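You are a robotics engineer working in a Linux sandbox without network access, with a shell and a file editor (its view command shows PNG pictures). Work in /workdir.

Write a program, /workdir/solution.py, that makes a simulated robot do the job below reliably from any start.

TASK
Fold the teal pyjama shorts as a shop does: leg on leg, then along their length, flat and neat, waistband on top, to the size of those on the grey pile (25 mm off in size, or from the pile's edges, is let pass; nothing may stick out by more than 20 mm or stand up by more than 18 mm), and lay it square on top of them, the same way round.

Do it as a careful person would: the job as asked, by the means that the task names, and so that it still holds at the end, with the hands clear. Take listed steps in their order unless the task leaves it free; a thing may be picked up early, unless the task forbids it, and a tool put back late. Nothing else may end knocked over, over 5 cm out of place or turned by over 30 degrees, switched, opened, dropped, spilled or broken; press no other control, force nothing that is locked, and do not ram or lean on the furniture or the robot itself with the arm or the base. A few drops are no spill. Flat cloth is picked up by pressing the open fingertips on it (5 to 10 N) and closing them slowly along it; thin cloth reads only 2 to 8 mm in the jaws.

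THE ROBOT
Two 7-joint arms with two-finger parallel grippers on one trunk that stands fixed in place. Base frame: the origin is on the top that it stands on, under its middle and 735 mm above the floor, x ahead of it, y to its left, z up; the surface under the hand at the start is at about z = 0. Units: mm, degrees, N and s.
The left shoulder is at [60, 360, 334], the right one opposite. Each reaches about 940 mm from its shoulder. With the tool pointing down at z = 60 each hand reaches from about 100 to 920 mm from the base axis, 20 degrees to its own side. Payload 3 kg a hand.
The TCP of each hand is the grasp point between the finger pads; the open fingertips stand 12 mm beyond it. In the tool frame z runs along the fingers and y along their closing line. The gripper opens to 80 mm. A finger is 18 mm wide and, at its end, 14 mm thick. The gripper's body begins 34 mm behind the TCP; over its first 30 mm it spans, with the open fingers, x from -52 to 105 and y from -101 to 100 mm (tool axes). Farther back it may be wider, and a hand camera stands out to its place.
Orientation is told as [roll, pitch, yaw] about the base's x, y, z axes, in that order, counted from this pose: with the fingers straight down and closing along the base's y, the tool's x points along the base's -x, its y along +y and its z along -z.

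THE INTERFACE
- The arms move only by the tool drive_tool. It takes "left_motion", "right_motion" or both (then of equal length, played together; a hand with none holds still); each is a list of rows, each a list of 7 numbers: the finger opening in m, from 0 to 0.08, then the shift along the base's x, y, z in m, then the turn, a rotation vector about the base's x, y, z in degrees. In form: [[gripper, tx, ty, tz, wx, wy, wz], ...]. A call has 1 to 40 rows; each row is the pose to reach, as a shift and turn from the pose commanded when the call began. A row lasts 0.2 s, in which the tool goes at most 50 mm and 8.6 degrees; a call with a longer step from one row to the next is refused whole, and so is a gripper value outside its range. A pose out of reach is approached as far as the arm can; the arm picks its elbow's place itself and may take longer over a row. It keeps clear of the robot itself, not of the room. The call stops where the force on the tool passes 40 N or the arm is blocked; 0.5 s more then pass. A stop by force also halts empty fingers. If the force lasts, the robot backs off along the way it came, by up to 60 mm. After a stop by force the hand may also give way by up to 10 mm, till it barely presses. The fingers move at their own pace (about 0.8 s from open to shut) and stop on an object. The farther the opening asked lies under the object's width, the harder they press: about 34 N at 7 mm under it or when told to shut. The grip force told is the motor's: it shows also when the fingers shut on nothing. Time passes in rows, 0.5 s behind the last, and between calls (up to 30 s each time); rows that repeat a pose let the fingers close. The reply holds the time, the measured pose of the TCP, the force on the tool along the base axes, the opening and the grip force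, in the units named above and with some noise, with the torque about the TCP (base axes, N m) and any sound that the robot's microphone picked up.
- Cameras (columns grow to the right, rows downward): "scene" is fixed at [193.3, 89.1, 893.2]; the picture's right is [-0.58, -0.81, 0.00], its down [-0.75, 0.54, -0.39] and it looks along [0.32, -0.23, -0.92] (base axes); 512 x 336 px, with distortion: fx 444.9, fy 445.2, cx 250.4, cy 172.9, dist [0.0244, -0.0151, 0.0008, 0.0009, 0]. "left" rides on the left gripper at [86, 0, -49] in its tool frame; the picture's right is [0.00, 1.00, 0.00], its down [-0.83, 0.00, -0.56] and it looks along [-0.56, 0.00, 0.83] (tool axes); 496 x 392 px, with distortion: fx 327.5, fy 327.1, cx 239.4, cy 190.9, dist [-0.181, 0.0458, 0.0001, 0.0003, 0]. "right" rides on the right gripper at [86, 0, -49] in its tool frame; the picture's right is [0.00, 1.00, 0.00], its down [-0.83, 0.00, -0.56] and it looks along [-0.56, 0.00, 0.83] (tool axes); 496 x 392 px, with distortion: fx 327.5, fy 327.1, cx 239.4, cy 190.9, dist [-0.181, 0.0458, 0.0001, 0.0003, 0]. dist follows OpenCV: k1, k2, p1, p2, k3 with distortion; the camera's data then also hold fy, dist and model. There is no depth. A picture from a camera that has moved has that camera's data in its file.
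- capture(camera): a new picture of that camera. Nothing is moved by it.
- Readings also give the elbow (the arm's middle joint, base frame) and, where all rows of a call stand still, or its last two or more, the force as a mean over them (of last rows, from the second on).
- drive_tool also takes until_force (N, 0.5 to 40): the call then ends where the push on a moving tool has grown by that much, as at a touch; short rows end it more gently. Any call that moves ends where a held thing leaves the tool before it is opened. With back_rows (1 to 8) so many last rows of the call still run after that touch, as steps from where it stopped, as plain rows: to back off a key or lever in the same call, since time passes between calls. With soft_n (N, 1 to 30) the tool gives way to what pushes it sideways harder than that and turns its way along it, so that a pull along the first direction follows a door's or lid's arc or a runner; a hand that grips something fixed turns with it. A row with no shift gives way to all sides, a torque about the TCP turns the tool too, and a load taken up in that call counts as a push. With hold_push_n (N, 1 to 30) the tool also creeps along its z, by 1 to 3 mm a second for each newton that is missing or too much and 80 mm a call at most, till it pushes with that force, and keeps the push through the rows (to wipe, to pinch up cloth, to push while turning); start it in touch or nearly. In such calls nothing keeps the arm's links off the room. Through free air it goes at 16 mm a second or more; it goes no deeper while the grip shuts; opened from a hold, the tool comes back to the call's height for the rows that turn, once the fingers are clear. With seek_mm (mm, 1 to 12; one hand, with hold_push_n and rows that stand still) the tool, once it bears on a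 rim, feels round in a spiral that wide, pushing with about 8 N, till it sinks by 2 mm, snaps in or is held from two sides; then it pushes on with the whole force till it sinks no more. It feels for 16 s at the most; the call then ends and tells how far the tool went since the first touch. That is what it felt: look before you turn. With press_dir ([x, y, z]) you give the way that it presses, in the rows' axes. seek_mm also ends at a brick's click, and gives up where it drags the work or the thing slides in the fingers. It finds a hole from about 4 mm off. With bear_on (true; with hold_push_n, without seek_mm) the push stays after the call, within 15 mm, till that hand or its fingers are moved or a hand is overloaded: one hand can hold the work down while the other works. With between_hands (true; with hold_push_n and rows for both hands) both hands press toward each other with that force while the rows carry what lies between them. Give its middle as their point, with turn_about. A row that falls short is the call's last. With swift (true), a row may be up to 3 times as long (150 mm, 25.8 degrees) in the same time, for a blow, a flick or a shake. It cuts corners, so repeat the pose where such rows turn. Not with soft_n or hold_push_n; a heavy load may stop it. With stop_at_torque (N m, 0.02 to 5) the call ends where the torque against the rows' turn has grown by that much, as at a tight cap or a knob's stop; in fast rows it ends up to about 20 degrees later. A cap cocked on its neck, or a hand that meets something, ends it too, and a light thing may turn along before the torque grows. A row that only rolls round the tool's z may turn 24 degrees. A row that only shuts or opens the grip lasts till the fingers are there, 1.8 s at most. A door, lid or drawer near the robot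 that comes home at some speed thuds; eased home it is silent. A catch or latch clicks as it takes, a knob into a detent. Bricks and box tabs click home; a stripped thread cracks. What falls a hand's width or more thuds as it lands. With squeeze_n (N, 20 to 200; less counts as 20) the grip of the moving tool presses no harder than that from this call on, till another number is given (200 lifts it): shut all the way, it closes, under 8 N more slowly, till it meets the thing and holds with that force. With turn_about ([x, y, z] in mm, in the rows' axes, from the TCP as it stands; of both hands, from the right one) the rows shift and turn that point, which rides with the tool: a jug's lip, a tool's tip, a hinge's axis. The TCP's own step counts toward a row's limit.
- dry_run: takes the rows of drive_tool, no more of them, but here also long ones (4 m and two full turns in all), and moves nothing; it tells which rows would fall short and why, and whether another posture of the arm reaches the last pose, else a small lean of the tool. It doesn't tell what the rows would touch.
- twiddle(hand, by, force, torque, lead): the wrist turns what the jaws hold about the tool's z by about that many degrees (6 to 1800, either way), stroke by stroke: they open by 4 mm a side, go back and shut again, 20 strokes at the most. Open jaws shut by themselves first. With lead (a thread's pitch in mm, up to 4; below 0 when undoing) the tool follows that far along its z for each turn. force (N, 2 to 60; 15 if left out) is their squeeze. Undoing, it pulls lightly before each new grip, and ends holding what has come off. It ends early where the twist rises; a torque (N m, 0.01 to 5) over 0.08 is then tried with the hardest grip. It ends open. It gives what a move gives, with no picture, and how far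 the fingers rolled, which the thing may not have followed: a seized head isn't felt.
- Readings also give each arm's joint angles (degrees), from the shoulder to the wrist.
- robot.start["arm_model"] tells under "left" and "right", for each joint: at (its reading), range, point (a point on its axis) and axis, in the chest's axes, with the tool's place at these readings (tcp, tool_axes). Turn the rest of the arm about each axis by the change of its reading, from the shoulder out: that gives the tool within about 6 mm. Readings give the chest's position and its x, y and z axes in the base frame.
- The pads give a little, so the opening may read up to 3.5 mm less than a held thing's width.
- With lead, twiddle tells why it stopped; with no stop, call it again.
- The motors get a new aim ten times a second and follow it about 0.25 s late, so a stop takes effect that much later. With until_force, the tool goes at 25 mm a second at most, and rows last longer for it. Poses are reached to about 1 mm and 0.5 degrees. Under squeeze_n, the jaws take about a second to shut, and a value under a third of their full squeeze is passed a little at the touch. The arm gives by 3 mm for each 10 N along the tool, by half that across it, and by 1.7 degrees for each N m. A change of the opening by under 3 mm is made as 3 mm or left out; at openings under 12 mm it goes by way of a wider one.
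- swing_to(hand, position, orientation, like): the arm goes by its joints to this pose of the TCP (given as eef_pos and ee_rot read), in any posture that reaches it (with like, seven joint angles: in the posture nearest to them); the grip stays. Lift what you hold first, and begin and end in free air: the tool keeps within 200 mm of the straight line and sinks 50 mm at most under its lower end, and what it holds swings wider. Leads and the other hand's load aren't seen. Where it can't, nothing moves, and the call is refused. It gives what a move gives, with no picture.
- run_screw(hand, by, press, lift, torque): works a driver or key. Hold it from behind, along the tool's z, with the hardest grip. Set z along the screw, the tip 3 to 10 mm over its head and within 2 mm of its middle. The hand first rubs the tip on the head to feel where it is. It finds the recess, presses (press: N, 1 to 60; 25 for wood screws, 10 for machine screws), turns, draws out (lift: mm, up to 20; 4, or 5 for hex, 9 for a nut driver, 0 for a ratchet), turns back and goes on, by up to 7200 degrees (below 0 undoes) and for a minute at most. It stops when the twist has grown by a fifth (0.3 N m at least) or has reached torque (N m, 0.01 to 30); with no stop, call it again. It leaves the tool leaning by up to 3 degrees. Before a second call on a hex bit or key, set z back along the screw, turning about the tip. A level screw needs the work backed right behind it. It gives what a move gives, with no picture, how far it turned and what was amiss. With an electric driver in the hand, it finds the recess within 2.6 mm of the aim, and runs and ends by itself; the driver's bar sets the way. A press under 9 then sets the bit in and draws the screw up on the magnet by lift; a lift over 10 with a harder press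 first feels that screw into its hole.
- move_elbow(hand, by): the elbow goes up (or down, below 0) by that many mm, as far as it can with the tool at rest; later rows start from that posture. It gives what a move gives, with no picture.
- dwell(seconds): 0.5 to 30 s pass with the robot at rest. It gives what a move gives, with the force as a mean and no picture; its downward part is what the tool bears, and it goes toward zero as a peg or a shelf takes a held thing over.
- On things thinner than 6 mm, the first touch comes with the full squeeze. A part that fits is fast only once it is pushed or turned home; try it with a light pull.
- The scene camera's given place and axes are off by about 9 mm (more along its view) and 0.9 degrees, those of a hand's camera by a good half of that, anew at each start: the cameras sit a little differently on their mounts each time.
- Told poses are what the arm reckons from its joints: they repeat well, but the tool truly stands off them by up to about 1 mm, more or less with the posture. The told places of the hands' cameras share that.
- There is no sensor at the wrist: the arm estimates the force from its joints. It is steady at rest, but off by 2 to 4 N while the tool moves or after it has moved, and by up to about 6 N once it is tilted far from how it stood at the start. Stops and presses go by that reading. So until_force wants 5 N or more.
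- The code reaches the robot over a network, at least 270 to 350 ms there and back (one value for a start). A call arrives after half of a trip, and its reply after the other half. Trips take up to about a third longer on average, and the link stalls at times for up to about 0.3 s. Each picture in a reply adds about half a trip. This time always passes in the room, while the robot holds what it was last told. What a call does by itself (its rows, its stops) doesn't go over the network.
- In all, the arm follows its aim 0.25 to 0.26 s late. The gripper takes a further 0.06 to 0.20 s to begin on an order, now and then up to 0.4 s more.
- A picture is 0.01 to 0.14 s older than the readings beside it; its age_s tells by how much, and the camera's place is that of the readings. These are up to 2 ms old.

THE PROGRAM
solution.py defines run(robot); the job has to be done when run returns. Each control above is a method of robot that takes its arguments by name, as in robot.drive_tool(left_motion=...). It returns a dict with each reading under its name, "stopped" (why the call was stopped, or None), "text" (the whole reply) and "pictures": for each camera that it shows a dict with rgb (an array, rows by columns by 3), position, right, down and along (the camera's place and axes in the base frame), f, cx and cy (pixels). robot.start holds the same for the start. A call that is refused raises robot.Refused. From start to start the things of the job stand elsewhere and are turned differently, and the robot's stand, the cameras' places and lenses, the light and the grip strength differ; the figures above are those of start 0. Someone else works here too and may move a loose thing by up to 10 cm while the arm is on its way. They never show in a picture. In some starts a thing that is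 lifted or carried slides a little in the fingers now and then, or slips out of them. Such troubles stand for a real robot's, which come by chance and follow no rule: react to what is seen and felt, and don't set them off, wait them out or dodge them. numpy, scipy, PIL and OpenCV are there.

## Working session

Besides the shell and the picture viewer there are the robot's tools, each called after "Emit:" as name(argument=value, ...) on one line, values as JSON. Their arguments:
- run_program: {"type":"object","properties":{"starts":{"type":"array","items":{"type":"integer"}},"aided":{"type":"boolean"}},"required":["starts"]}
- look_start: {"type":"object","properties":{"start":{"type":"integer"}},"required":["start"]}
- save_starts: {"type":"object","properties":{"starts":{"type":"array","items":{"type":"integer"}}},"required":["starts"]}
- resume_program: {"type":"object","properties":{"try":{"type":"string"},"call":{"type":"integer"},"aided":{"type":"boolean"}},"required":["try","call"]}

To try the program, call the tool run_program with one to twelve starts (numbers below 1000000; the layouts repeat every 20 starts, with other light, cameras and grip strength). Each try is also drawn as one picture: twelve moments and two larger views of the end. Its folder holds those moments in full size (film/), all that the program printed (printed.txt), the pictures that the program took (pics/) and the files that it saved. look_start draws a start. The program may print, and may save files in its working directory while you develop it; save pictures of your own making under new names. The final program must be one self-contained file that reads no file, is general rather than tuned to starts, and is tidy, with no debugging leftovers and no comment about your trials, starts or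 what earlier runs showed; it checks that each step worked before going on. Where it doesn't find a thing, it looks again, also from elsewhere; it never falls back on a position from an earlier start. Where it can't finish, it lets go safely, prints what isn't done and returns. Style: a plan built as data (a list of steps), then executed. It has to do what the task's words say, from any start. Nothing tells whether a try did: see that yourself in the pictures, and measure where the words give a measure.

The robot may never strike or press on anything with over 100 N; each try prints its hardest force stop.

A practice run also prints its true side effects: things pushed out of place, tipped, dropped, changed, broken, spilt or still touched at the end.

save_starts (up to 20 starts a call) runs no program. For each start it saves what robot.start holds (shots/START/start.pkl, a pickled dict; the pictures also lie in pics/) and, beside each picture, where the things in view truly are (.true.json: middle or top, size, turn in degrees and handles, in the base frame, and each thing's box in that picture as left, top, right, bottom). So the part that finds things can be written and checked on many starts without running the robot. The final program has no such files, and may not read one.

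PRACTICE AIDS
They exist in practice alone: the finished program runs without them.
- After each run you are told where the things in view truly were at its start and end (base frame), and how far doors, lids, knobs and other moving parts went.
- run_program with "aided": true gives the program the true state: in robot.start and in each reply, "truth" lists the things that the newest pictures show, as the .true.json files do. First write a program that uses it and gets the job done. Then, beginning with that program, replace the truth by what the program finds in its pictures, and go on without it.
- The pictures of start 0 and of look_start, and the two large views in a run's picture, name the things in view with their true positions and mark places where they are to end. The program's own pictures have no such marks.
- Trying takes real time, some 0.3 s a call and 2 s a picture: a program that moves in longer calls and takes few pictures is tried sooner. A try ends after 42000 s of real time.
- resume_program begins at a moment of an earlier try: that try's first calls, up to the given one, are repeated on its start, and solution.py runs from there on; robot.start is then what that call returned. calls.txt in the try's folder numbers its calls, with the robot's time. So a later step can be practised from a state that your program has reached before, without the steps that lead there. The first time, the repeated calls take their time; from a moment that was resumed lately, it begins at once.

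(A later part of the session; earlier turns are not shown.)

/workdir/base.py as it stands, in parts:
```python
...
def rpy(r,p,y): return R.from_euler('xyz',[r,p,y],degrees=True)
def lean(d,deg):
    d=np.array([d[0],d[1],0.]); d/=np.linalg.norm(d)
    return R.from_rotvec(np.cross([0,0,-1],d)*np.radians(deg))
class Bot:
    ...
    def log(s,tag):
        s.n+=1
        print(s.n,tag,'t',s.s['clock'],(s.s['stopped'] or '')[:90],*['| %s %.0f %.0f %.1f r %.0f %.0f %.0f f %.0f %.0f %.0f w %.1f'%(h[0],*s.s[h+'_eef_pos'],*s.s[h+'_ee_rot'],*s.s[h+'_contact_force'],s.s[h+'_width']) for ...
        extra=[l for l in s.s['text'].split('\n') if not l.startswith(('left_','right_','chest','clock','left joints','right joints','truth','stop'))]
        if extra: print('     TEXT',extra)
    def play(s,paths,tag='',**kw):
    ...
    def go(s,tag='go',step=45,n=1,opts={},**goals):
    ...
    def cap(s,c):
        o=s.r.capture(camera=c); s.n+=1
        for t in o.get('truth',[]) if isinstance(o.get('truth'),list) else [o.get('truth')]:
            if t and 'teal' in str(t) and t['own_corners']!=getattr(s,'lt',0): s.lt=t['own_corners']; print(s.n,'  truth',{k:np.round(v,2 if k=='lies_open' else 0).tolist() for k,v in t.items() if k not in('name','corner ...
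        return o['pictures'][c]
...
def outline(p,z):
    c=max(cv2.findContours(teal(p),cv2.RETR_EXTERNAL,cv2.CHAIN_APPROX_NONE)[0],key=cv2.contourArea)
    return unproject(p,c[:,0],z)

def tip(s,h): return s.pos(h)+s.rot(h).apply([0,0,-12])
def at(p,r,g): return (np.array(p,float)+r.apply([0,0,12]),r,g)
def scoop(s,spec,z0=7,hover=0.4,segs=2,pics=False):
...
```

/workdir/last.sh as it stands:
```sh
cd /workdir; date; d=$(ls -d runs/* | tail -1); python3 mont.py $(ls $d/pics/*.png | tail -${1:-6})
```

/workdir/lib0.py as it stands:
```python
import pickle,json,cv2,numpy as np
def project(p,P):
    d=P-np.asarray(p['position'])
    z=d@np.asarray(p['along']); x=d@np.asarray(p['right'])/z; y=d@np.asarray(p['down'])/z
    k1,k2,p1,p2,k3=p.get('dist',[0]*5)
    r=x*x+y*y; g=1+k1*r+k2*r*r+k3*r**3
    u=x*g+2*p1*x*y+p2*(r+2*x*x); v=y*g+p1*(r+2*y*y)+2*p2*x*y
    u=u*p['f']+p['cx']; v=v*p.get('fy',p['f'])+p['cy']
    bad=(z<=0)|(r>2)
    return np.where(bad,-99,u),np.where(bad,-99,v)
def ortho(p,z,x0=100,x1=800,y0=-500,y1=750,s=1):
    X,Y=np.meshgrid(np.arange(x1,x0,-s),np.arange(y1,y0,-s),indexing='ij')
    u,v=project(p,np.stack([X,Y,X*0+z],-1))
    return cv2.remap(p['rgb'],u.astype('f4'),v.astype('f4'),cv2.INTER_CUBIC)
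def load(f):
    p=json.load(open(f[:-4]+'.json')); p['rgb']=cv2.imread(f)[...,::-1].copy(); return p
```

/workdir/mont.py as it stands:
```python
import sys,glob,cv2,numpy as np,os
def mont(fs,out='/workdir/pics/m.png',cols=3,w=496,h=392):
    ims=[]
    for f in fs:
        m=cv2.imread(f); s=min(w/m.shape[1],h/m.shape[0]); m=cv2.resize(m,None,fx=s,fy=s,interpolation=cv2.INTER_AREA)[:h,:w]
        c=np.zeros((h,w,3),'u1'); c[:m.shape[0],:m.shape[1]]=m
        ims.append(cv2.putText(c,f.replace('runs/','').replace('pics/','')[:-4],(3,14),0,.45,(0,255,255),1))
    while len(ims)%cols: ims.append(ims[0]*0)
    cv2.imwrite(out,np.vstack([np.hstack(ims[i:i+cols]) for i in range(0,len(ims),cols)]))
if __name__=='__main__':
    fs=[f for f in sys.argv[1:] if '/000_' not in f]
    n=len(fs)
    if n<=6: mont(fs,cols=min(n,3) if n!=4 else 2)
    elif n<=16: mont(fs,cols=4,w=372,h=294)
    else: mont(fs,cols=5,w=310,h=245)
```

View /workdir/pics/a.png

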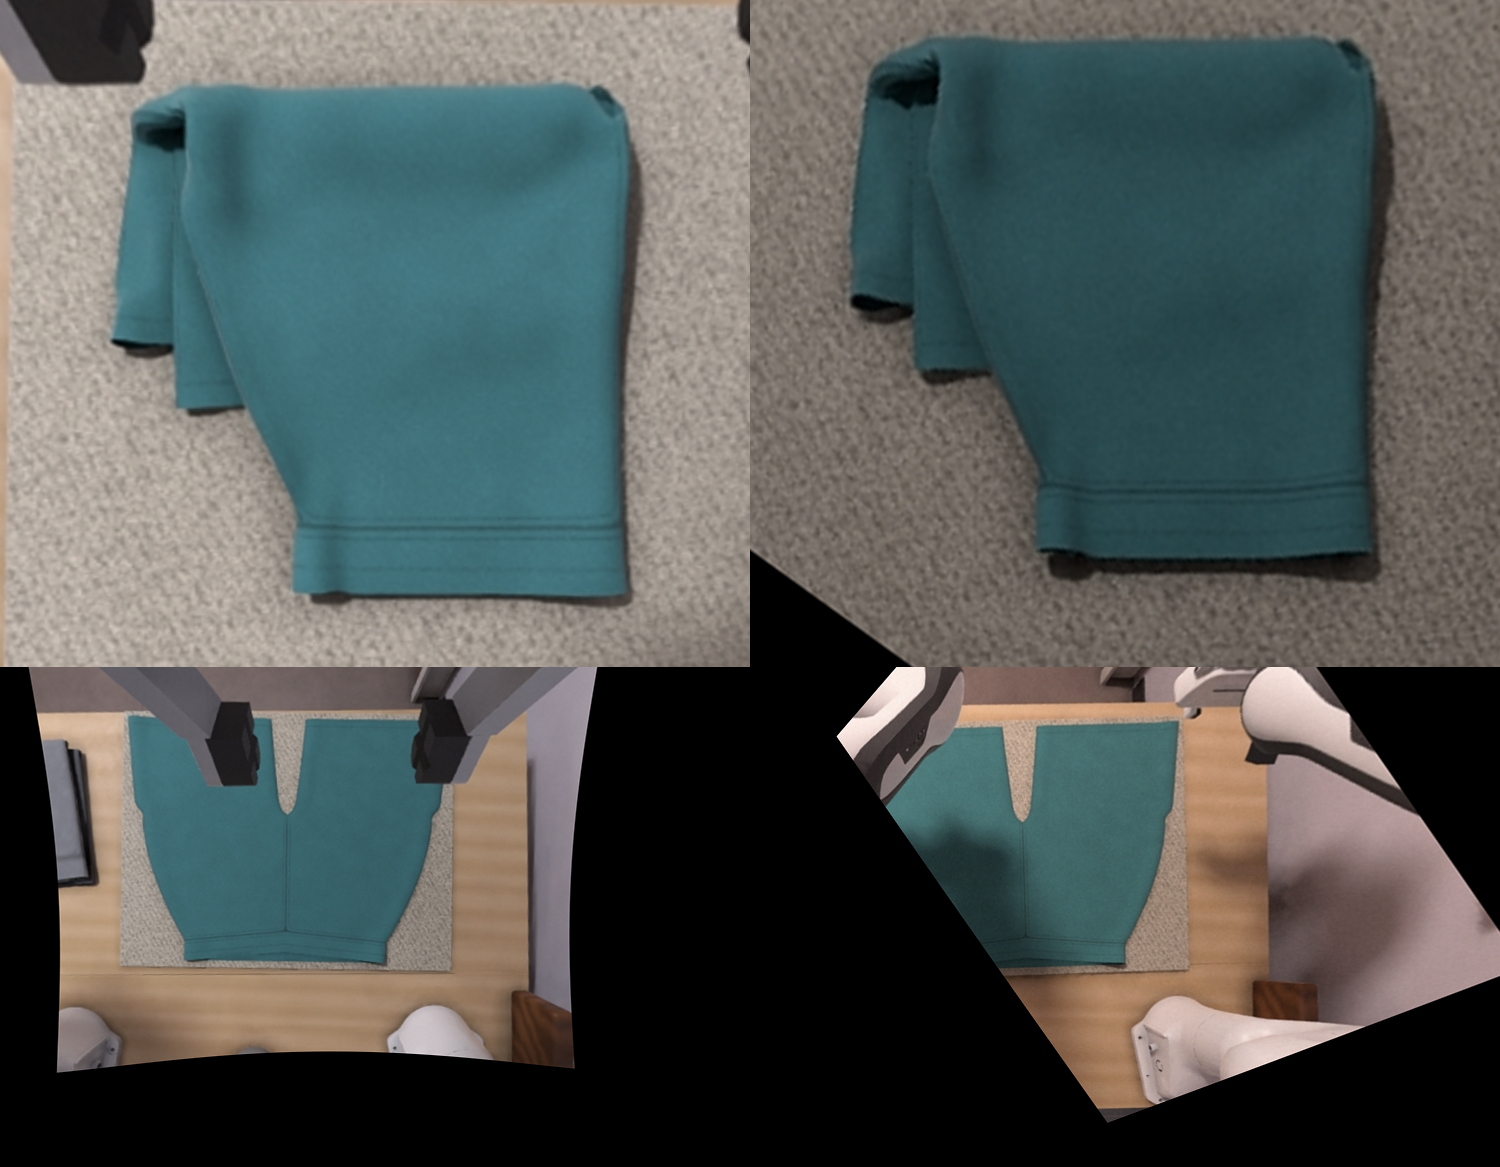

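```bash
cd /workdir; python3 - <<'E'
s=open('base.py').read()
s=s.replace("f %.0f %.0f %.0f w %.1f'%(h[0],*s.s[h+'_eef_pos'],*s.s[h+'_ee_rot'],*s.s[h+'_contact_force'],s.s[h+'_width'])","f %.0f %.0f %.0f w %.1f e %.0f %.0f'%(h[0],*s.s[h+'_eef_pos'],*s.s[h+'_ee_rot'],*s.s[h+'_contact_force'],s.s[h+'_width'],*s.s[h+'_elbow'][:2])").replace("'truth','stop')","'truth','stop','hardest')")
open('base.py','w').write(s)
E
cat > e9.py <<'E'
def run(robot):
    b=Bot(robot); h='left'
    o=outline(b.cap('right'),25); xf=o[abs(o[:,1]-15)<10,0].max(); print(xf)
    b.go(left=([600,150,200],rpy(0,0,-90),60),right=([600,-350,250],rpy(0,0,60),80))
    scoop(b,{'left':([xf,15],[-1,0],46,12,8.5,-90)})
    b.cap('left')
    p=tip(b,h)
    b.go(step=25,left=at(p+[-20,0,100],rpy(0,0,-90),0)); b.cap('scene'); b.cap('right')
    b.go(step=30,left=at([450,15,360],rpy(0,0,-90),0)); b.cap('scene'); b.cap('right')
    Y=rpy(0,0,7); C=np.array([507,490,32.])
    def P(u,z,a,g=0): return at(C+Y.apply([u,-158+140,z]),Y*lean([-1,0],a)*rpy(0,0,-90),g)
    b.go(step=30,left=P(-140,320,0),right=([600,0,250],rpy(0,0,90)*rpy(0,-20,0),80))
    b.go(step=20,left=P(-100,240,0))
    b.cap('right')
    b.go(step=25,left=P(10,130,15))
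    b.cap('right')
    b.go(step=25,left=P(98,18,30))
    b.cap('right')
    b.go(n=3,left=P(108,24,30,30))
    b.go(n=4,left=P(160,60,20,30))
    b.cap('right')
    b.go(left=([480,480,380],rpy(0,22,0),80))
    b.cap('left')
E
cat base.py e9.py > solution.py; tail -6 runs/014*/calls.txt
```

```text
43 73.2 s drive_tool
44 76.7 s drive_tool
45 77.1 s capture
46 80.8 s drive_tool
47 81.2 s capture
48 81.7 s capture
```

Emit:
resume_program(try="014_start0", call=45, aided=true)

```text
start 0: the program ran to its end; ended at 123 s after 27 calls; force stops 0; side effects: none; picture: runs/015_start0/film.png
truly, at the start (base frame, mm): teal pyjama shorts middle [464.0, -69.0, 10.0], its own corners (two of the hem, then the upper outer ends) [[696.0, -391.0, 13.0], [708.0, 244.0, 13.0], [227.0, 135.0, 14.0], [219.0, -258.0, 18.0]], the middle of its top edge [222.0, -64.0, 9.0], 100% lying open; pressing board middle [462.0, -69.0, 4.0], turned 89.0 degrees; folded grey shorts middle [507.0, 490.0, 24.0], turned 97.0 degrees; folded grey shorts middle [514.0, 488.0, 8.0], turned 95.0 degrees
truly, at the end (base frame, mm): teal pyjama shorts middle [522.0, 465.0, 52.0], its own corners (two of the hem, then the upper outer ends) [[466.0, 564.0, 34.0], [441.0, 541.0, 37.0], [465.0, 499.0, 34.0], [439.0, 527.0, 42.0]], the middle of its top edge [349.0, 366.0, 40.0], 24% lying open; pressing board middle [462.0, -68.0, 4.0], turned 89.0 degrees; folded grey shorts middle [507.0, 490.0, 24.0], turned 97.0 degrees; folded grey shorts middle [514.0, 488.0, 8.0], turned 95.0 degrees
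 124.9 r -1 -0 -90 f -1 2 -3 w 7.6 e 320 351 | r 600 -348 249.6 r 0 -0 60 f 2 1 1 w 80.0 e 166 -375
11   truth {'centre': [520, 11, 52], 'top_z': 147, 'own_corners': [[543, 186, 11], [484, 151, 13], [357, 65, 11], [359, 75, 28]], 'lies_open': 0.26, 'neck': [359, -116, 27]}
12   truth {'centre': [520, 11, 52], 'top_z': 147, 'own_corners': [[543, 186, 10], [484, 151, 13], [357, 65, 11], [359, 75, 28]], 'lies_open': 0.26, 'neck': [359, -116, 27]}
13 go t 102.2  | l 450 15 372.8 r 0 0 -90 f -0 -0 -4 w 7.6 e 161 392 | r 600 -348 249.5 r 0 -0 60 f 2 1 0 w 80.0 e 166 -375
14   truth {'centre': [453, 12, 260], 'top_z': 394, 'own_corners': [[459, 113, 180], [438, 85, 174], [514, 60, 110], [460, 46, 111]], 'lies_open': 0.1, 'neck': [398, -71, 92]}
15   truth {'centre': [449, 17, 260], 'top_z': 394, 'own_corners': [[458, 113, 180], [437, 85, 175], [505, 56, 107], [451, 58, 112]], 'lies_open': 0.1, 'neck': [382, -55, 92]}
16 go t 107.8  | l 370 455 363.9 r 0 -0 -83 f 1 0 -4 w 7.6 e -58 636 | r 600 -2 249.5 r 0 -20 90 f 1 -1 1 w 80.0 e 254 -346
17 go t 109.7  | l 410 460 283.9 r 0 0 -83 f 0 0 -2 w 7.6 e -30 648 | r 600 -2 249.5 r 0 -20 90 f 1 -1 1 w 80.0 e 254 -346
18   truth {'centre': [404, 457, 173], 'top_z': 305, 'own_corners': [[400, 551, 89], [384, 522, 85], [460, 500, 37], [399, 501, 34]], 'lies_open': 0.11, 'neck': [335, 377, 8]}
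19 go t 112.8  | l 523 474 173.5 r -15 0 -83 f -0 1 -1 w 7.6 e 137 648 | r 600 -2 249.6 r 0 -20 90 f 0 -0 1 w 80.0 e 254 -346
20   truth {'centre': [478, 462, 89], 'top_z': 195, 'own_corners': [[466, 563, 35], [436, 531, 37], [464, 499, 34], [431, 519, 45]], 'lies_open': 0.17, 'neck': [332, 376, 2]}
21 go t 115.4  | l 612 485 61.5 r -30 0 -83 f -0 0 2 w 7.6 e 273 601 | r 600 -2 250.0 r 0 -20 90 f -0 -2 2 w 80.0 e 254 -346
22   truth {'centre': [523, 466, 52], 'top_z': 95, 'own_corners': [[466, 563, 35], [442, 541, 37], [465, 499, 34], [439, 527, 43]], 'lies_open': 0.23, 'neck': [351, 369, 46]}
23 go t 117.4  | l 622 486 65.0 r -30 -0 -83 f 0 0 -0 w 29.6 e 281 595 | r 600 -2 250.0 r 0 -20 90 f -0 -2 1 w 80.0 e 254 -346
24 go t 119.1  | l 672 492 103.3 r -20 0 -83 f 1 2 -0 w 29.6 e 283 589 | r 600 -2 249.9 r 0 -20 90 f -0 -2 1 w 80.0 e 254 -346
25   truth {'centre': [522, 465, 52], 'top_z': 94, 'own_corners': [[466, 564, 34], [441, 541, 37], [465, 499, 34], [439, 527, 42]], 'lies_open': 0.24, 'neck': [349, 366, 40]}
26 go t 122.7  | l 480 480 380.3 r 0 22 0 f 1 2 -1 w 79.6 e 89 555 | r 600 -2 249.9 r 0 -20 90 f -1 -1 1 w 80.0 e 254 -346
```

```bash
bash /workdir/last.sh 10; head -14 /workdir/runs/015*/printed.txt
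```

```text
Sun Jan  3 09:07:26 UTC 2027
1   truth {'centre': [528, 11, 17], 'top_z': 48, 'own_corners': [[502, 190, 13], [464, 152, 16], [354, 64, 13], [354, 71, 32]], 'lies_open': 0.33, 'neck': [352, -120, 24]}
644.7030282443715
2 go t 81.9  | l 599 151 200.5 r 0 0 -90 f 0 0 -2 w 59.6 e 253 414 | r 600 -349 249.5 r 0 -0 60 f 2 1 1 w 80.0 e 166 -375
3 go t 83.8  | l 629 15 80.1 r -9 0 -90 f -1 1 -0 w 59.6 e 359 336 | r 600 -348 249.7 r -0 -0 60 f 2 1 1 w 80.0 e 166 -375
4 go t 86.6  | l 630 14 27.5 r -8 -0 -90 f 0 2 1 w 56.6 e 369 328 | r 600 -348 249.6 r 0 -0 60 f 2 1 1 w 80.0 e 166 -375
5 touch t 88.6  | l 630 14 25.7 r -8 -0 -90 f -2 3 6 w 56.4 e 369 327 | r 600 -348 249.7 r 0 -0 60 f 2 1 1 w 80.0 e 166 -375
Z {'left': np.float64(7.733886212922151)}
6 go t 89.7  | l 630 14 26.0 r -8 -0 -90 f -0 2 2 w 56.8 e 369 328 | r 600 -348 249.6 r 0 -0 60 f 2 1 1 w 80.0 e 166 -375
7 scoop t 92.7 stopped in row 9 (left hand): the held thing left the tool; the commanded pose is now the  | l 617 16 27.2 r -11 -0 -90 f 4 1 1 w 28.0 e 369 332 | r 600 -348 249.6 r 0 -0 60 f 2 1 1 w 80.0 e 166 -375
   gap [np.float64(2.3)]
8 scoop t 95.7  | l 607 16 28.9 r -20 0 -90 f 4 4 9 w 8.4 e 373 326 | r 600 -348 249.7 r 0 -0 60 f 2 1 1 w 80.0 e 166 -375
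   gap [np.float64(3.6)]
9   truth {'centre': [524, 12, 18], 'top_z': 54, 'own_corners': [[507, 192, 13], [464, 152, 15], [354, 64, 13], [357, 71, 34]], 'lies_open': 0.31, 'neck': [352, -117, 26]}
10 go t 98.2  | l 580 15 124.9 r -1 -0 -90 f -1 2 -3 w 7.6 e 320 351 | r 600 -348 249.6 r 0 -0 60 f 2 1 1 w 80.0 e 166 -375
```

View /workdir/pics/m.png

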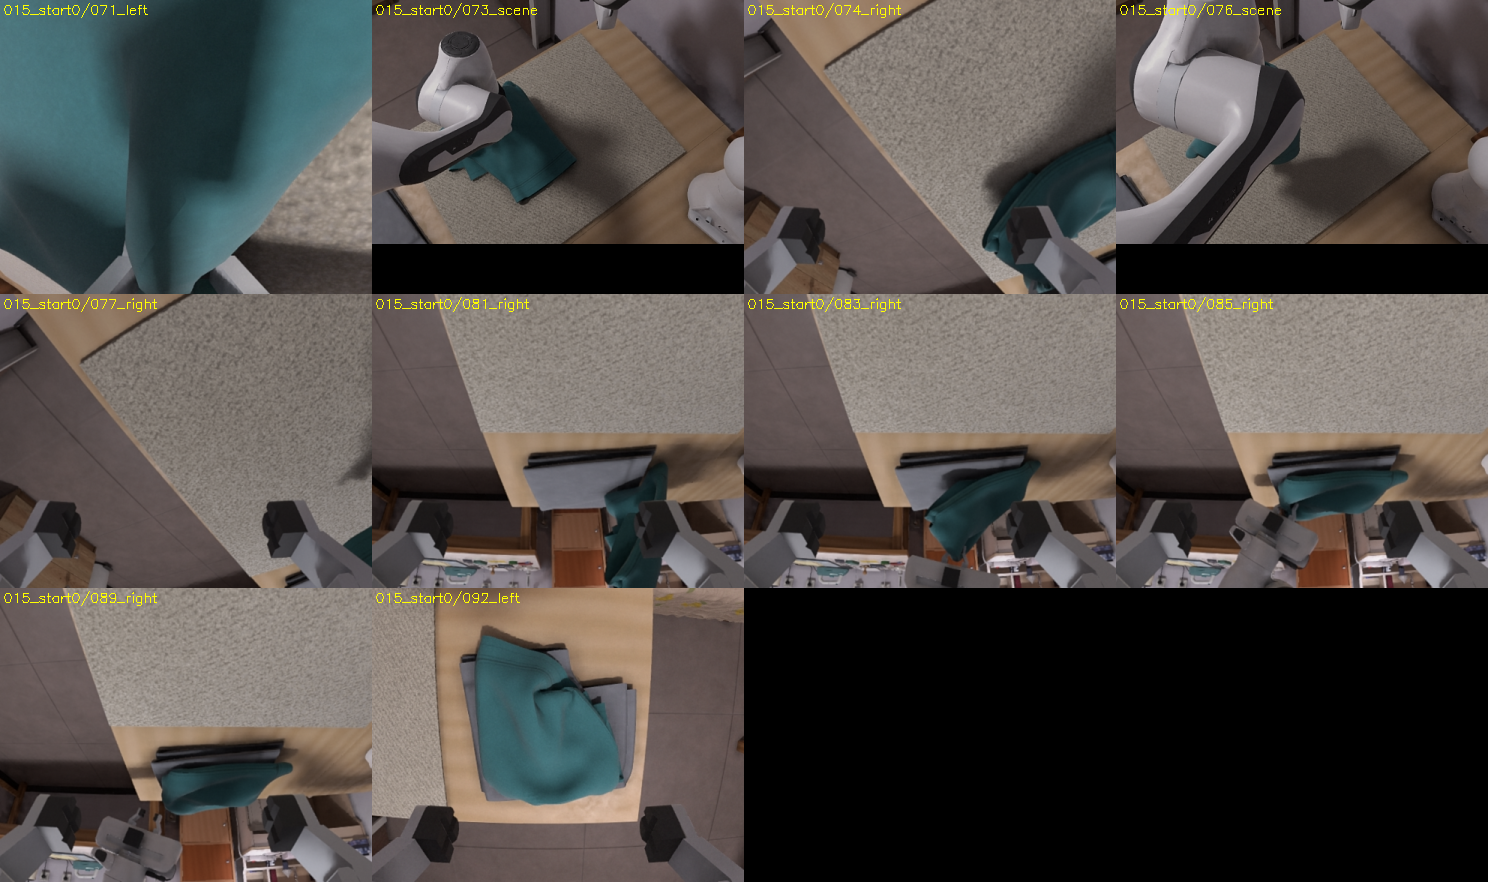

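```bash
cd /workdir; python3 - <<'E'
s=open('base.py').read()
s=s.replace("t['own_corners']!=getattr(s,'lt',0): s.lt=t['own_corners'];","(t['own_corners'],t['top_z'])!=getattr(s,'lt',0): s.lt=t['own_corners'],t['top_z'];")
open('base.py','w').write(s)
E
cat > e10.py <<'E'
def run(robot):
    b=Bot(robot); h='left'
    b.go(left=([600,150,200],rpy(0,0,0),30),right=([600,-240,150],rpy(0,0,90)*rpy(0,-25,0),80))
    b.go(right=([600,-240,40],rpy(0,0,90)*rpy(0,-25,0),80))
    b.cap('right'); b.log=lambda t:None
    for x,y,w in [(625,125,20),(625,60,20),(365,55,20)]:
        b.go(left=([x,y,75],None,w)); b.go(step=25,left=([x,y,30],None,w))
        b.s=robot.drive_tool(left_motion=[[w/1000,0,0,0,0,0,0]]*6,hold_push_n=12); print(b.s['left_eef_pos'],b.s['left_contact_force'])
        b.go(left=([x,y,85],None,w)); b.cap('right')
    b.go(left=([560,290,150],rpy(0,0,-90)*rpy(0,-25,0),80))
    b.go(left=([560,290,70],rpy(0,0,-90)*rpy(0,-25,0),80)); b.cap('left'); b.cap('scene')
E
cat base.py e10.py > solution.py
```

```text
(no output)
```

Emit:
resume_program(try="014_start0", call=45, aided=true)

```text
start 0: the program ran to its end; ended at 111 s after 22 calls; force stops 0; side effects: none; picture: runs/016_start0/film.png
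truly, at the start (base frame, mm): teal pyjama shorts middle [464.0, -69.0, 10.0], its own corners (two of the hem, then the upper outer ends) [[696.0, -391.0, 13.0], [708.0, 244.0, 13.0], [227.0, 135.0, 14.0], [219.0, -258.0, 18.0]], the middle of its top edge [222.0, -64.0, 9.0], 100% lying open; pressing board middle [462.0, -69.0, 4.0], turned 89.0 degrees; folded grey shorts middle [507.0, 490.0, 24.0], turned 97.0 degrees; folded grey shorts middle [514.0, 488.0, 8.0], turned 95.0 degrees
truly, at the end (base frame, mm): teal pyjama shorts middle [528.0, 12.0, 16.0], its own corners (two of the hem, then the upper outer ends) [[502.0, 190.0, 13.0], [464.0, 152.0, 16.0], [354.0, 64.0, 12.0], [353.0, 74.0, 24.0]], the middle of its top edge [352.0, -119.0, 24.0], 33% lying open; folded grey shorts middle [514.0, 488.0, 8.0], turned 95.0 degrees; folded grey shorts middle [507.0, 490.0, 24.0], turned 97.0 degrees; pressing board middle [462.0, -68.0, 4.0], turned 89.0 degrees
1 go t 81.5  | l 599 151 200.7 r 0 0 0 f -0 1 0 w 29.6 e 161 172 | r 600 -240 149.6 r 0 -25 90 f 2 0 0 w 80.0 e 240 -467
2 go t 83.0  | l 599 151 200.7 r 0 0 0 f 0 1 -0 w 29.6 e 161 172 | r 600 -240 39.3 r 0 -25 90 f -0 -2 3 w 80.0 e 300 -477
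3   truth {'centre': [528, 11, 17], 'top_z': 48, 'own_corners': [[502, 190, 13], [464, 152, 16], [354, 64, 13], [354, 71, 32]], 'lies_open': 0.33, 'neck': [352, -120, 24]}
[626.0, 124.1, 28.4] [-2.0, 0.8, 11.8]
4   truth {'centre': [528, 11, 17], 'top_z': 46, 'own_corners': [[502, 190, 13], [464, 152, 16], [354, 64, 13], [354, 72, 32]], 'lies_open': 0.33, 'neck': [352, -119, 24]}
[625.4, 59.6, 27.8] [-4.4, 2.9, 12.2]
5   truth {'centre': [528, 12, 17], 'top_z': 47, 'own_corners': [[502, 190, 13], [464, 152, 16], [354, 64, 12], [354, 72, 32]], 'lies_open': 0.33, 'neck': [352, -119, 24]}
[365.5, 55.0, 24.6] [-3.3, 3.3, 11.7]
6   truth {'centre': [528, 12, 16], 'top_z': 47, 'own_corners': [[502, 190, 13], [464, 152, 16], [354, 64, 12], [353, 74, 24]], 'lies_open': 0.33, 'neck': [352, -119, 24]}
```

```bash
bash /workdir/last.sh 6
```

```text
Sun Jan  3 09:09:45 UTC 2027
```

View /workdir/pics/m.png

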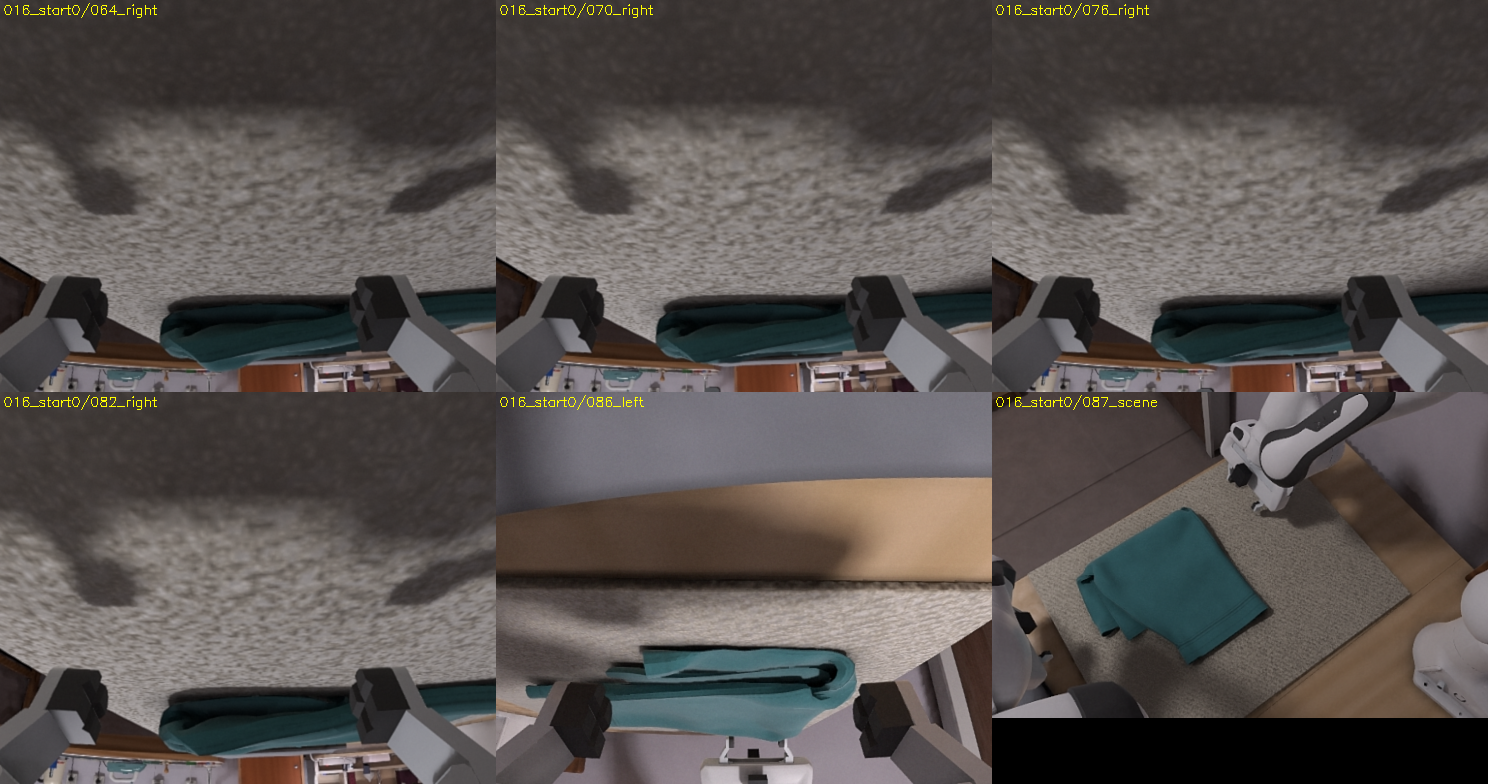

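```bash
cd /workdir; cat >> base.py <<'E'
def pat(b,h,pts,r,w,zup):
    P=[]
    b.go(**{h:at([*pts[0][:2],zup+15],r,w)})
    for x,y,z in pts:
        P+=[at([x,y,zup],r,w),at([x,y,z+8],r,w),at([x,y,z],r,w),at([x,y,z],r,w),at([x,y,zup],r,w)]
    b.play({h:P},'pat')
E
cat > e10.py <<'E'
def run(robot):
    b=Bot(robot); h='left'
    b.go(left=([600,150,200],rpy(0,0,0),30),right=([620,-340,150],rpy(0,0,90)*rpy(0,-20,0),80))
    b.go(right=([620,-340,40],rpy(0,0,90)*rpy(0,-20,0),80))
    b.cap('right')
    pat(b,h,[(628,y,17) for y in [118,96,52,30,-14,-36,-70,-92]],rpy(0,0,0),30,55)
    b.cap('right')
    pat(b,h,[(610,-112,19),(590,-112,18),(545,-112,16),(500,-112,15),(455,-112,14),(410,-112,13),(385,-112,13)],rpy(0,0,-90),30,55)
    b.cap('right')
    pat(b,h,[(385,62,13)],rpy(0,0,-90),30,55)
    b.cap('right')
    pat(b,h,[(600,135,16),(560,130,16)],rpy(0,0,-90),30,55)
    b.cap('right')
    b.go(left=([500,0,300],rpy(0,22,0),80)); b.cap('left')
E
cat base.py e10.py > solution.py
```

```text
(no output)
```

Emit:
resume_program(try="014_start0", call=45, aided=true)

```text
start 0: the program ran to its end; ended at 120 s after 17 calls; force stops 0; side effects: none; picture: runs/017_start0/film.png
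truly, at the start (base frame, mm): teal pyjama shorts middle [464.0, -69.0, 10.0], its own corners (two of the hem, then the upper outer ends) [[696.0, -391.0, 13.0], [708.0, 244.0, 13.0], [227.0, 135.0, 14.0], [219.0, -258.0, 18.0]], the middle of its top edge [222.0, -64.0, 9.0], 100% lying open; pressing board middle [462.0, -69.0, 4.0], turned 89.0 degrees; folded grey shorts middle [507.0, 490.0, 24.0], turned 97.0 degrees; folded grey shorts middle [514.0, 488.0, 8.0], turned 95.0 degrees
truly, at the end (base frame, mm): teal pyjama shorts middle [528.0, 11.0, 16.0], its own corners (two of the hem, then the upper outer ends) [[502.0, 190.0, 13.0], [464.0, 152.0, 16.0], [354.0, 64.0, 12.0], [353.0, 71.0, 27.0]], the middle of its top edge [353.0, -123.0, 22.0], 34% lying open; pressing board middle [462.0, -68.0, 4.0], turned 89.0 degrees
1 go t 80.8  | l 600 150 200.5 r 0 0 0 f -1 1 0 w 29.6 e 162 171 | r 620 -340 149.7 r 0 -20 90 f 2 0 0 w 80.0 e 231 -475
2 go t 82.3  | l 600 150 200.5 r 0 0 0 f 0 2 -1 w 29.6 e 161 171 | r 620 -340 39.6 r 0 -20 90 f 1 1 0 w 80.0 e 285 -495
3   truth {'centre': [528, 11, 17], 'top_z': 48, 'own_corners': [[502, 190, 13], [464, 152, 16], [354, 64, 13], [354, 71, 32]], 'lies_open': 0.33, 'neck': [352, -120, 24]}
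4 go t 85.1  | l 627 118 81.9 r 0 -0 0 f 0 1 -1 w 29.6 e 211 126 | r 619 -340 39.9 r 0 -20 90 f 1 1 0 w 80.0 e 285 -495
5 pat t 93.9  | l 628 -91 67.0 r -0 0 0 f 0 2 -0 w 29.6 e 216 88 | r 620 -340 39.8 r 0 -20 90 f 1 -0 2 w 80.0 e 285 -495
6   truth {'centre': [528, 11, 16], 'top_z': 38, 'own_corners': [[502, 190, 13], [464, 152, 16], [354, 64, 13], [354, 71, 32]], 'lies_open': 0.34, 'neck': [352, -120, 24]}
7 go t 97.8  | l 610 -112 81.9 r 0 0 -90 f 1 2 -2 w 29.6 e 220 101 | r 620 -340 39.8 r 0 -20 90 f 1 -0 2 w 80.0 e 285 -495
8 pat t 105.8  | l 385 -112 67.2 r 0 0 -90 f 0 1 -1 w 29.6 e 79 107 | r 620 -340 39.8 r 0 -20 90 f 1 -1 1 w 80.0 e 285 -495
9   truth {'centre': [528, 11, 16], 'top_z': 38, 'own_corners': [[502, 190, 13], [464, 152, 16], [354, 64, 13], [354, 68, 33]], 'lies_open': 0.34, 'neck': [353, -124, 22]}
10 go t 108.0  | l 384 62 82.2 r 0 -0 -90 f 0 -1 0 w 29.6 e 93 185 | r 620 -340 39.8 r 0 -20 90 f 1 -0 1 w 80.0 e 285 -495
11 pat t 109.8  | l 386 62 66.6 r -0 0 -90 f 1 -0 -0 w 29.6 e 99 172 | r 620 -340 39.6 r 0 -20 90 f 1 0 1 w 80.0 e 285 -495
12   truth {'centre': [528, 11, 16], 'top_z': 38, 'own_corners': [[502, 190, 13], [464, 152, 16], [354, 64, 12], [352, 71, 26]], 'lies_open': 0.34, 'neck': [353, -124, 22]}
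13 go t 112.4  | l 600 136 81.7 r -0 0 -90 f -0 1 0 w 29.6 e 209 152 | r 620 -340 39.6 r 0 -20 90 f 1 -0 1 w 80.0 e 285 -495
14 pat t 115.3  | l 559 128 66.9 r 0 0 -90 f 0 0 1 w 29.6 e 190 149 | r 620 -340 39.5 r 0 -20 90 f 0 -1 1 w 80.0 e 285 -495
15   truth {'centre': [528, 11, 16], 'top_z': 36, 'own_corners': [[502, 190, 13], [464, 152, 16], [354, 64, 12], [353, 71, 27]], 'lies_open': 0.34, 'neck': [353, -123, 22]}
16 go t 119.1  | l 501 1 300.8 r 0 22 0 f 1 2 -1 w 79.6 e 132 152 | r 620 -340 39.5 r 0 -20 90 f 0 -1 1 w 80.0 e 285 -495
```

```bash
bash /workdir/last.sh 6
```

```text
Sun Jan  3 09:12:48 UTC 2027
```

View /workdir/pics/m.png

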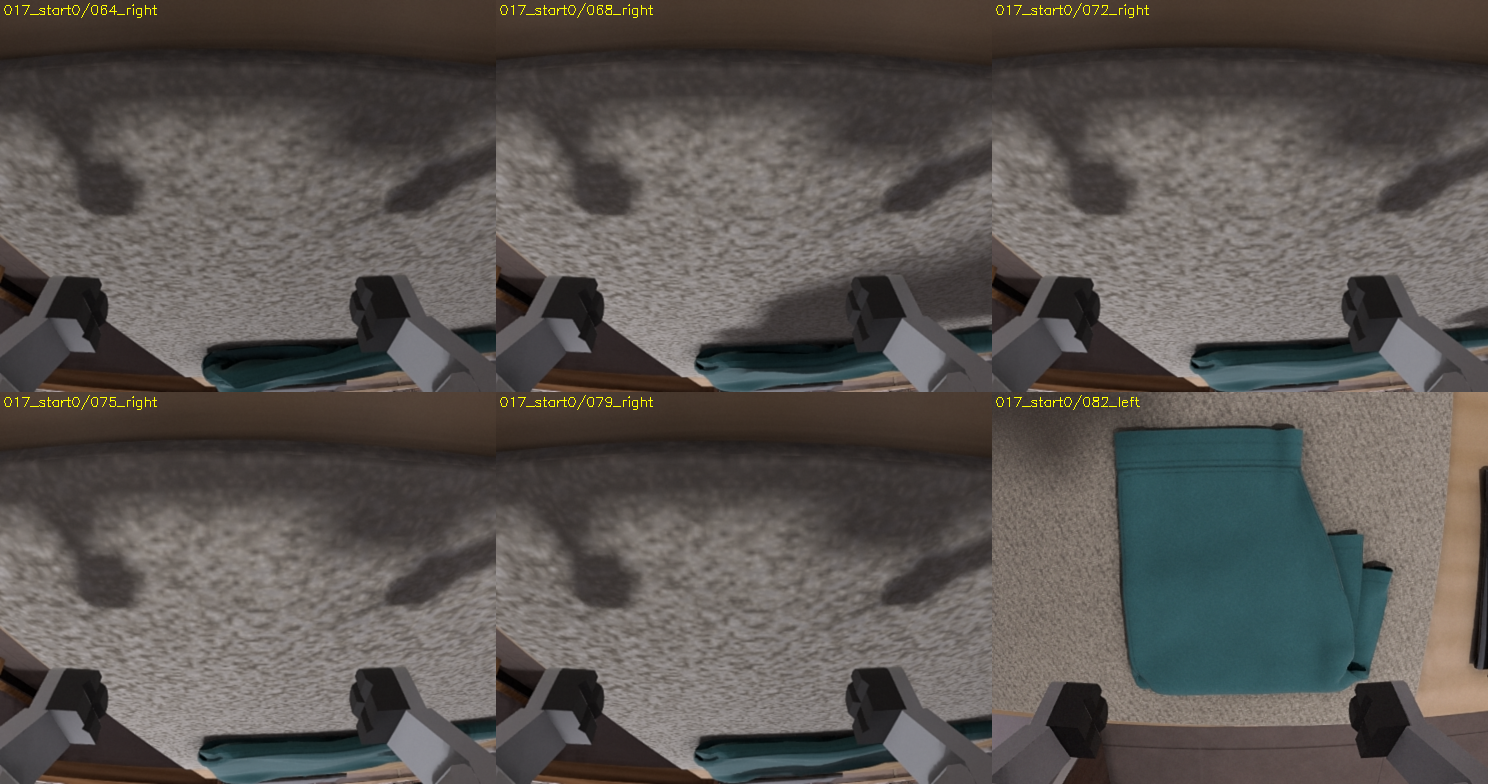

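```bash
cd /workdir; cat > kin2.py <<'E'
import pickle,numpy as np
from scipy.spatial.transform import Rotation as R
from base import rpy,lean,at
S=pickle.load(open('/workdir/shots/0/start.pkl','rb'))
def rod(a,t):
    K=np.array([[0,-a[2],a[1]],[a[2],0,-a[0]],[-a[1],a[0],0]]); return np.eye(3)+np.sin(t)*K+(1-np.cos(t))*K@K
def fk(side,q):
    m=S['arm_model'][side]; Rm=np.eye(3); t=np.array([0,0,334.]); P=[];A=[]
    for a,p,ax,qq in zip(m['at'],m['point'],m['axis'],q):
        p=np.array(p); ax=np.array(ax)/np.linalg.norm(ax); P.append(Rm@p+t); A.append(Rm@ax)
        r=rod(ax,np.radians(qq-a)); t=t+Rm@(p-r@p); Rm=Rm@r
    return Rm@m['tcp']+t,Rm,np.array(P),np.array(A)
def step(side,q,p,r):
    rg=np.array(S['arm_model'][side]['range']); q=np.array(q,float)
    for i in range(40):
        T,Rm,P,A=fk(side,q); e=np.r_[(p-T)/1000,0.3*R.from_matrix(r.as_matrix()@Rm.T).as_rotvec()]
        if np.linalg.norm(e)<2e-4: break
        J=np.c_[np.cross(A,T-P)/1000,0.3*A].T
        d=J.T@np.linalg.solve(J@J.T+4e-4*np.eye(6),e); q=np.clip(q+np.degrees(d),rg[:,0],rg[:,1])
    return q,np.linalg.norm(e)*1000
def go(side,q,p,r,track=None):
    T,Rm,_,_=fk(side,q); r0=R.from_matrix(Rm); w=(r*r0.inv()).as_rotvec(); p=np.array(p,float)
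    n=int(max(np.linalg.norm(p-T)/45,np.linalg.norm(w)/0.14))+1; em=0
    for t in np.arange(1,n+1)/n:
        q,e=step(side,q,T+(p-T)*t,R.from_rotvec(w*t)*r0); em=max(e,em)
        if track is not None: track.append(q)
    return q,em
if __name__=='__main__':
    q=S['left_joint angles']; I=rpy(0,0,0)
    for p,r in [([430,450,450],rpy(0,25,0)),([300,0,200],I),([245,-243,50],I),([246,-245,23],I)]:
        q,e=go('left',q,p,r); print(q.round(1),fk('left',q)[2][3].round())
    q=S['right_joint angles']
    for p,r in [([400,-150,520],rpy(0,30,0)),([660,-372,150],I),([662,-372,21],I)]:
        q,e=go('right',q,p,r); print(q.round(1),fk('right',q)[2][3].round())
    q=S['right_joint angles']; t=rpy(35,0,0)
    for p,r in [([650,-370,21],I),([655,-70,280],I),([662,208,35],lean([1,.5],20)),([450,50,430],rpy(0,22,0)),([492,-84,150],I),([492,-27,25],rpy(14,0,0)),([493,-30,120],t),([432,-63,330],t),([318,-99,319],t),([620,-107,38],t),([500,0,350],rpy(0,22,0)),([620,-340,40],rpy(0,-20,90))]:
        q,e=go('right',q,p,r); print(p,q.round(1),fk('right',q)[2][3].round())
E
python3 kin2.py
python3 -c "
from lib0 import *
ims=[]
for i in [0,3,4,9,13,19,8,15]:
    s=pickle.load(open(f'shots/{i}/start.pkl','rb')); m=ortho(s['pictures']['scene'],0,-200,800,-950,-200,2).copy()
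    for y in (-500,-550,-600): cv2.line(m,((-200-y)//2,0),((-200-y)//2,500),(255,255,0),1)
    ims.append(m)
cv2.imwrite('pics/a.png',np.vstack([np.hstack(ims[:4]),np.hstack(ims[4:])])[...,::-1])
"
```

```text
[ -2.4 -15.9  -7.4 115.9  -6.  104.6  -9.3] [ 52. 370. 660.]
[ 16.9  -9.3  40.3 148.9   9.6  38.6  49.3] [ 55. 306. 656.]
[ 43.1  44.3  31.1 106.1 -34.7  39.3  94.6] [229. 144. 511.]
[ 44.6  47.7  29.2 104.3 -36.3  37.6  95.4] [233. 133. 493.]
[ 13.9  -9.9   9.2 100.2  14.3 117.   25.9] [  82. -341.  659.]
[  1.   22.8  -2.2 116.3   1.3  41.   -2. ] [ 259. -360.  593.]
[  0.5  38.7  -1.6 113.5   2.1  27.9  -2.6] [ 322. -360.  529.]
[650, -370, 21] [ -0.4  37.3  -0.5 116.2   0.7  26.5  -1.5] [ 317. -363.  535.]
[655, -70, 280] [22.  22.4  4.6 95.7 -2.  62.  27.1] [ 240. -280.  595.]
[662, 208, 35] [ 43.6  68.4   0.4  59.6 -11.2  33.4  51.9] [ 294. -136.  374.]
[450, 50, 430] [29.  12.1 13.6 87.5 12.  97.1 42.5] [ 177. -273.  626.]
[492, -84, 150] [ 25.   11.    7.4 134.9  -2.5  34.2  34.3] [ 183. -291.  628.]
[492, -27, 25] [ 17.9  33.3  18.1 130.6  11.6  10.1  21.1] [ 280. -262.  555.]
[493, -30, 120] [-25.5  33.1  58.8 138.3  27.2   8.   -2. ] [ 278. -386.  575.]
[432, -63, 330] [-101.6   27.3  135.1  147.6   17.9   33.4   20. ] [  98. -463.  642.]
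[318, -99, 319] [-116.2   47.6  150.9  168.    10.2   32.9   31.3] [  14. -543.  600.]
[620, -107, 38] [-20.7  48.4  41.  117.2  17.2  17.9  -8.5] [ 339. -408.  497.]
[500, 0, 350] [ 2.  17.2 37.5 95.6  3.5 87.8 39.2] [ 214. -304.  616.]
[620, -340, 40] [-39.2  39.9  35.9 122.7  -5.4  26.7 -94.6] [ 287. -483.  534.]
```

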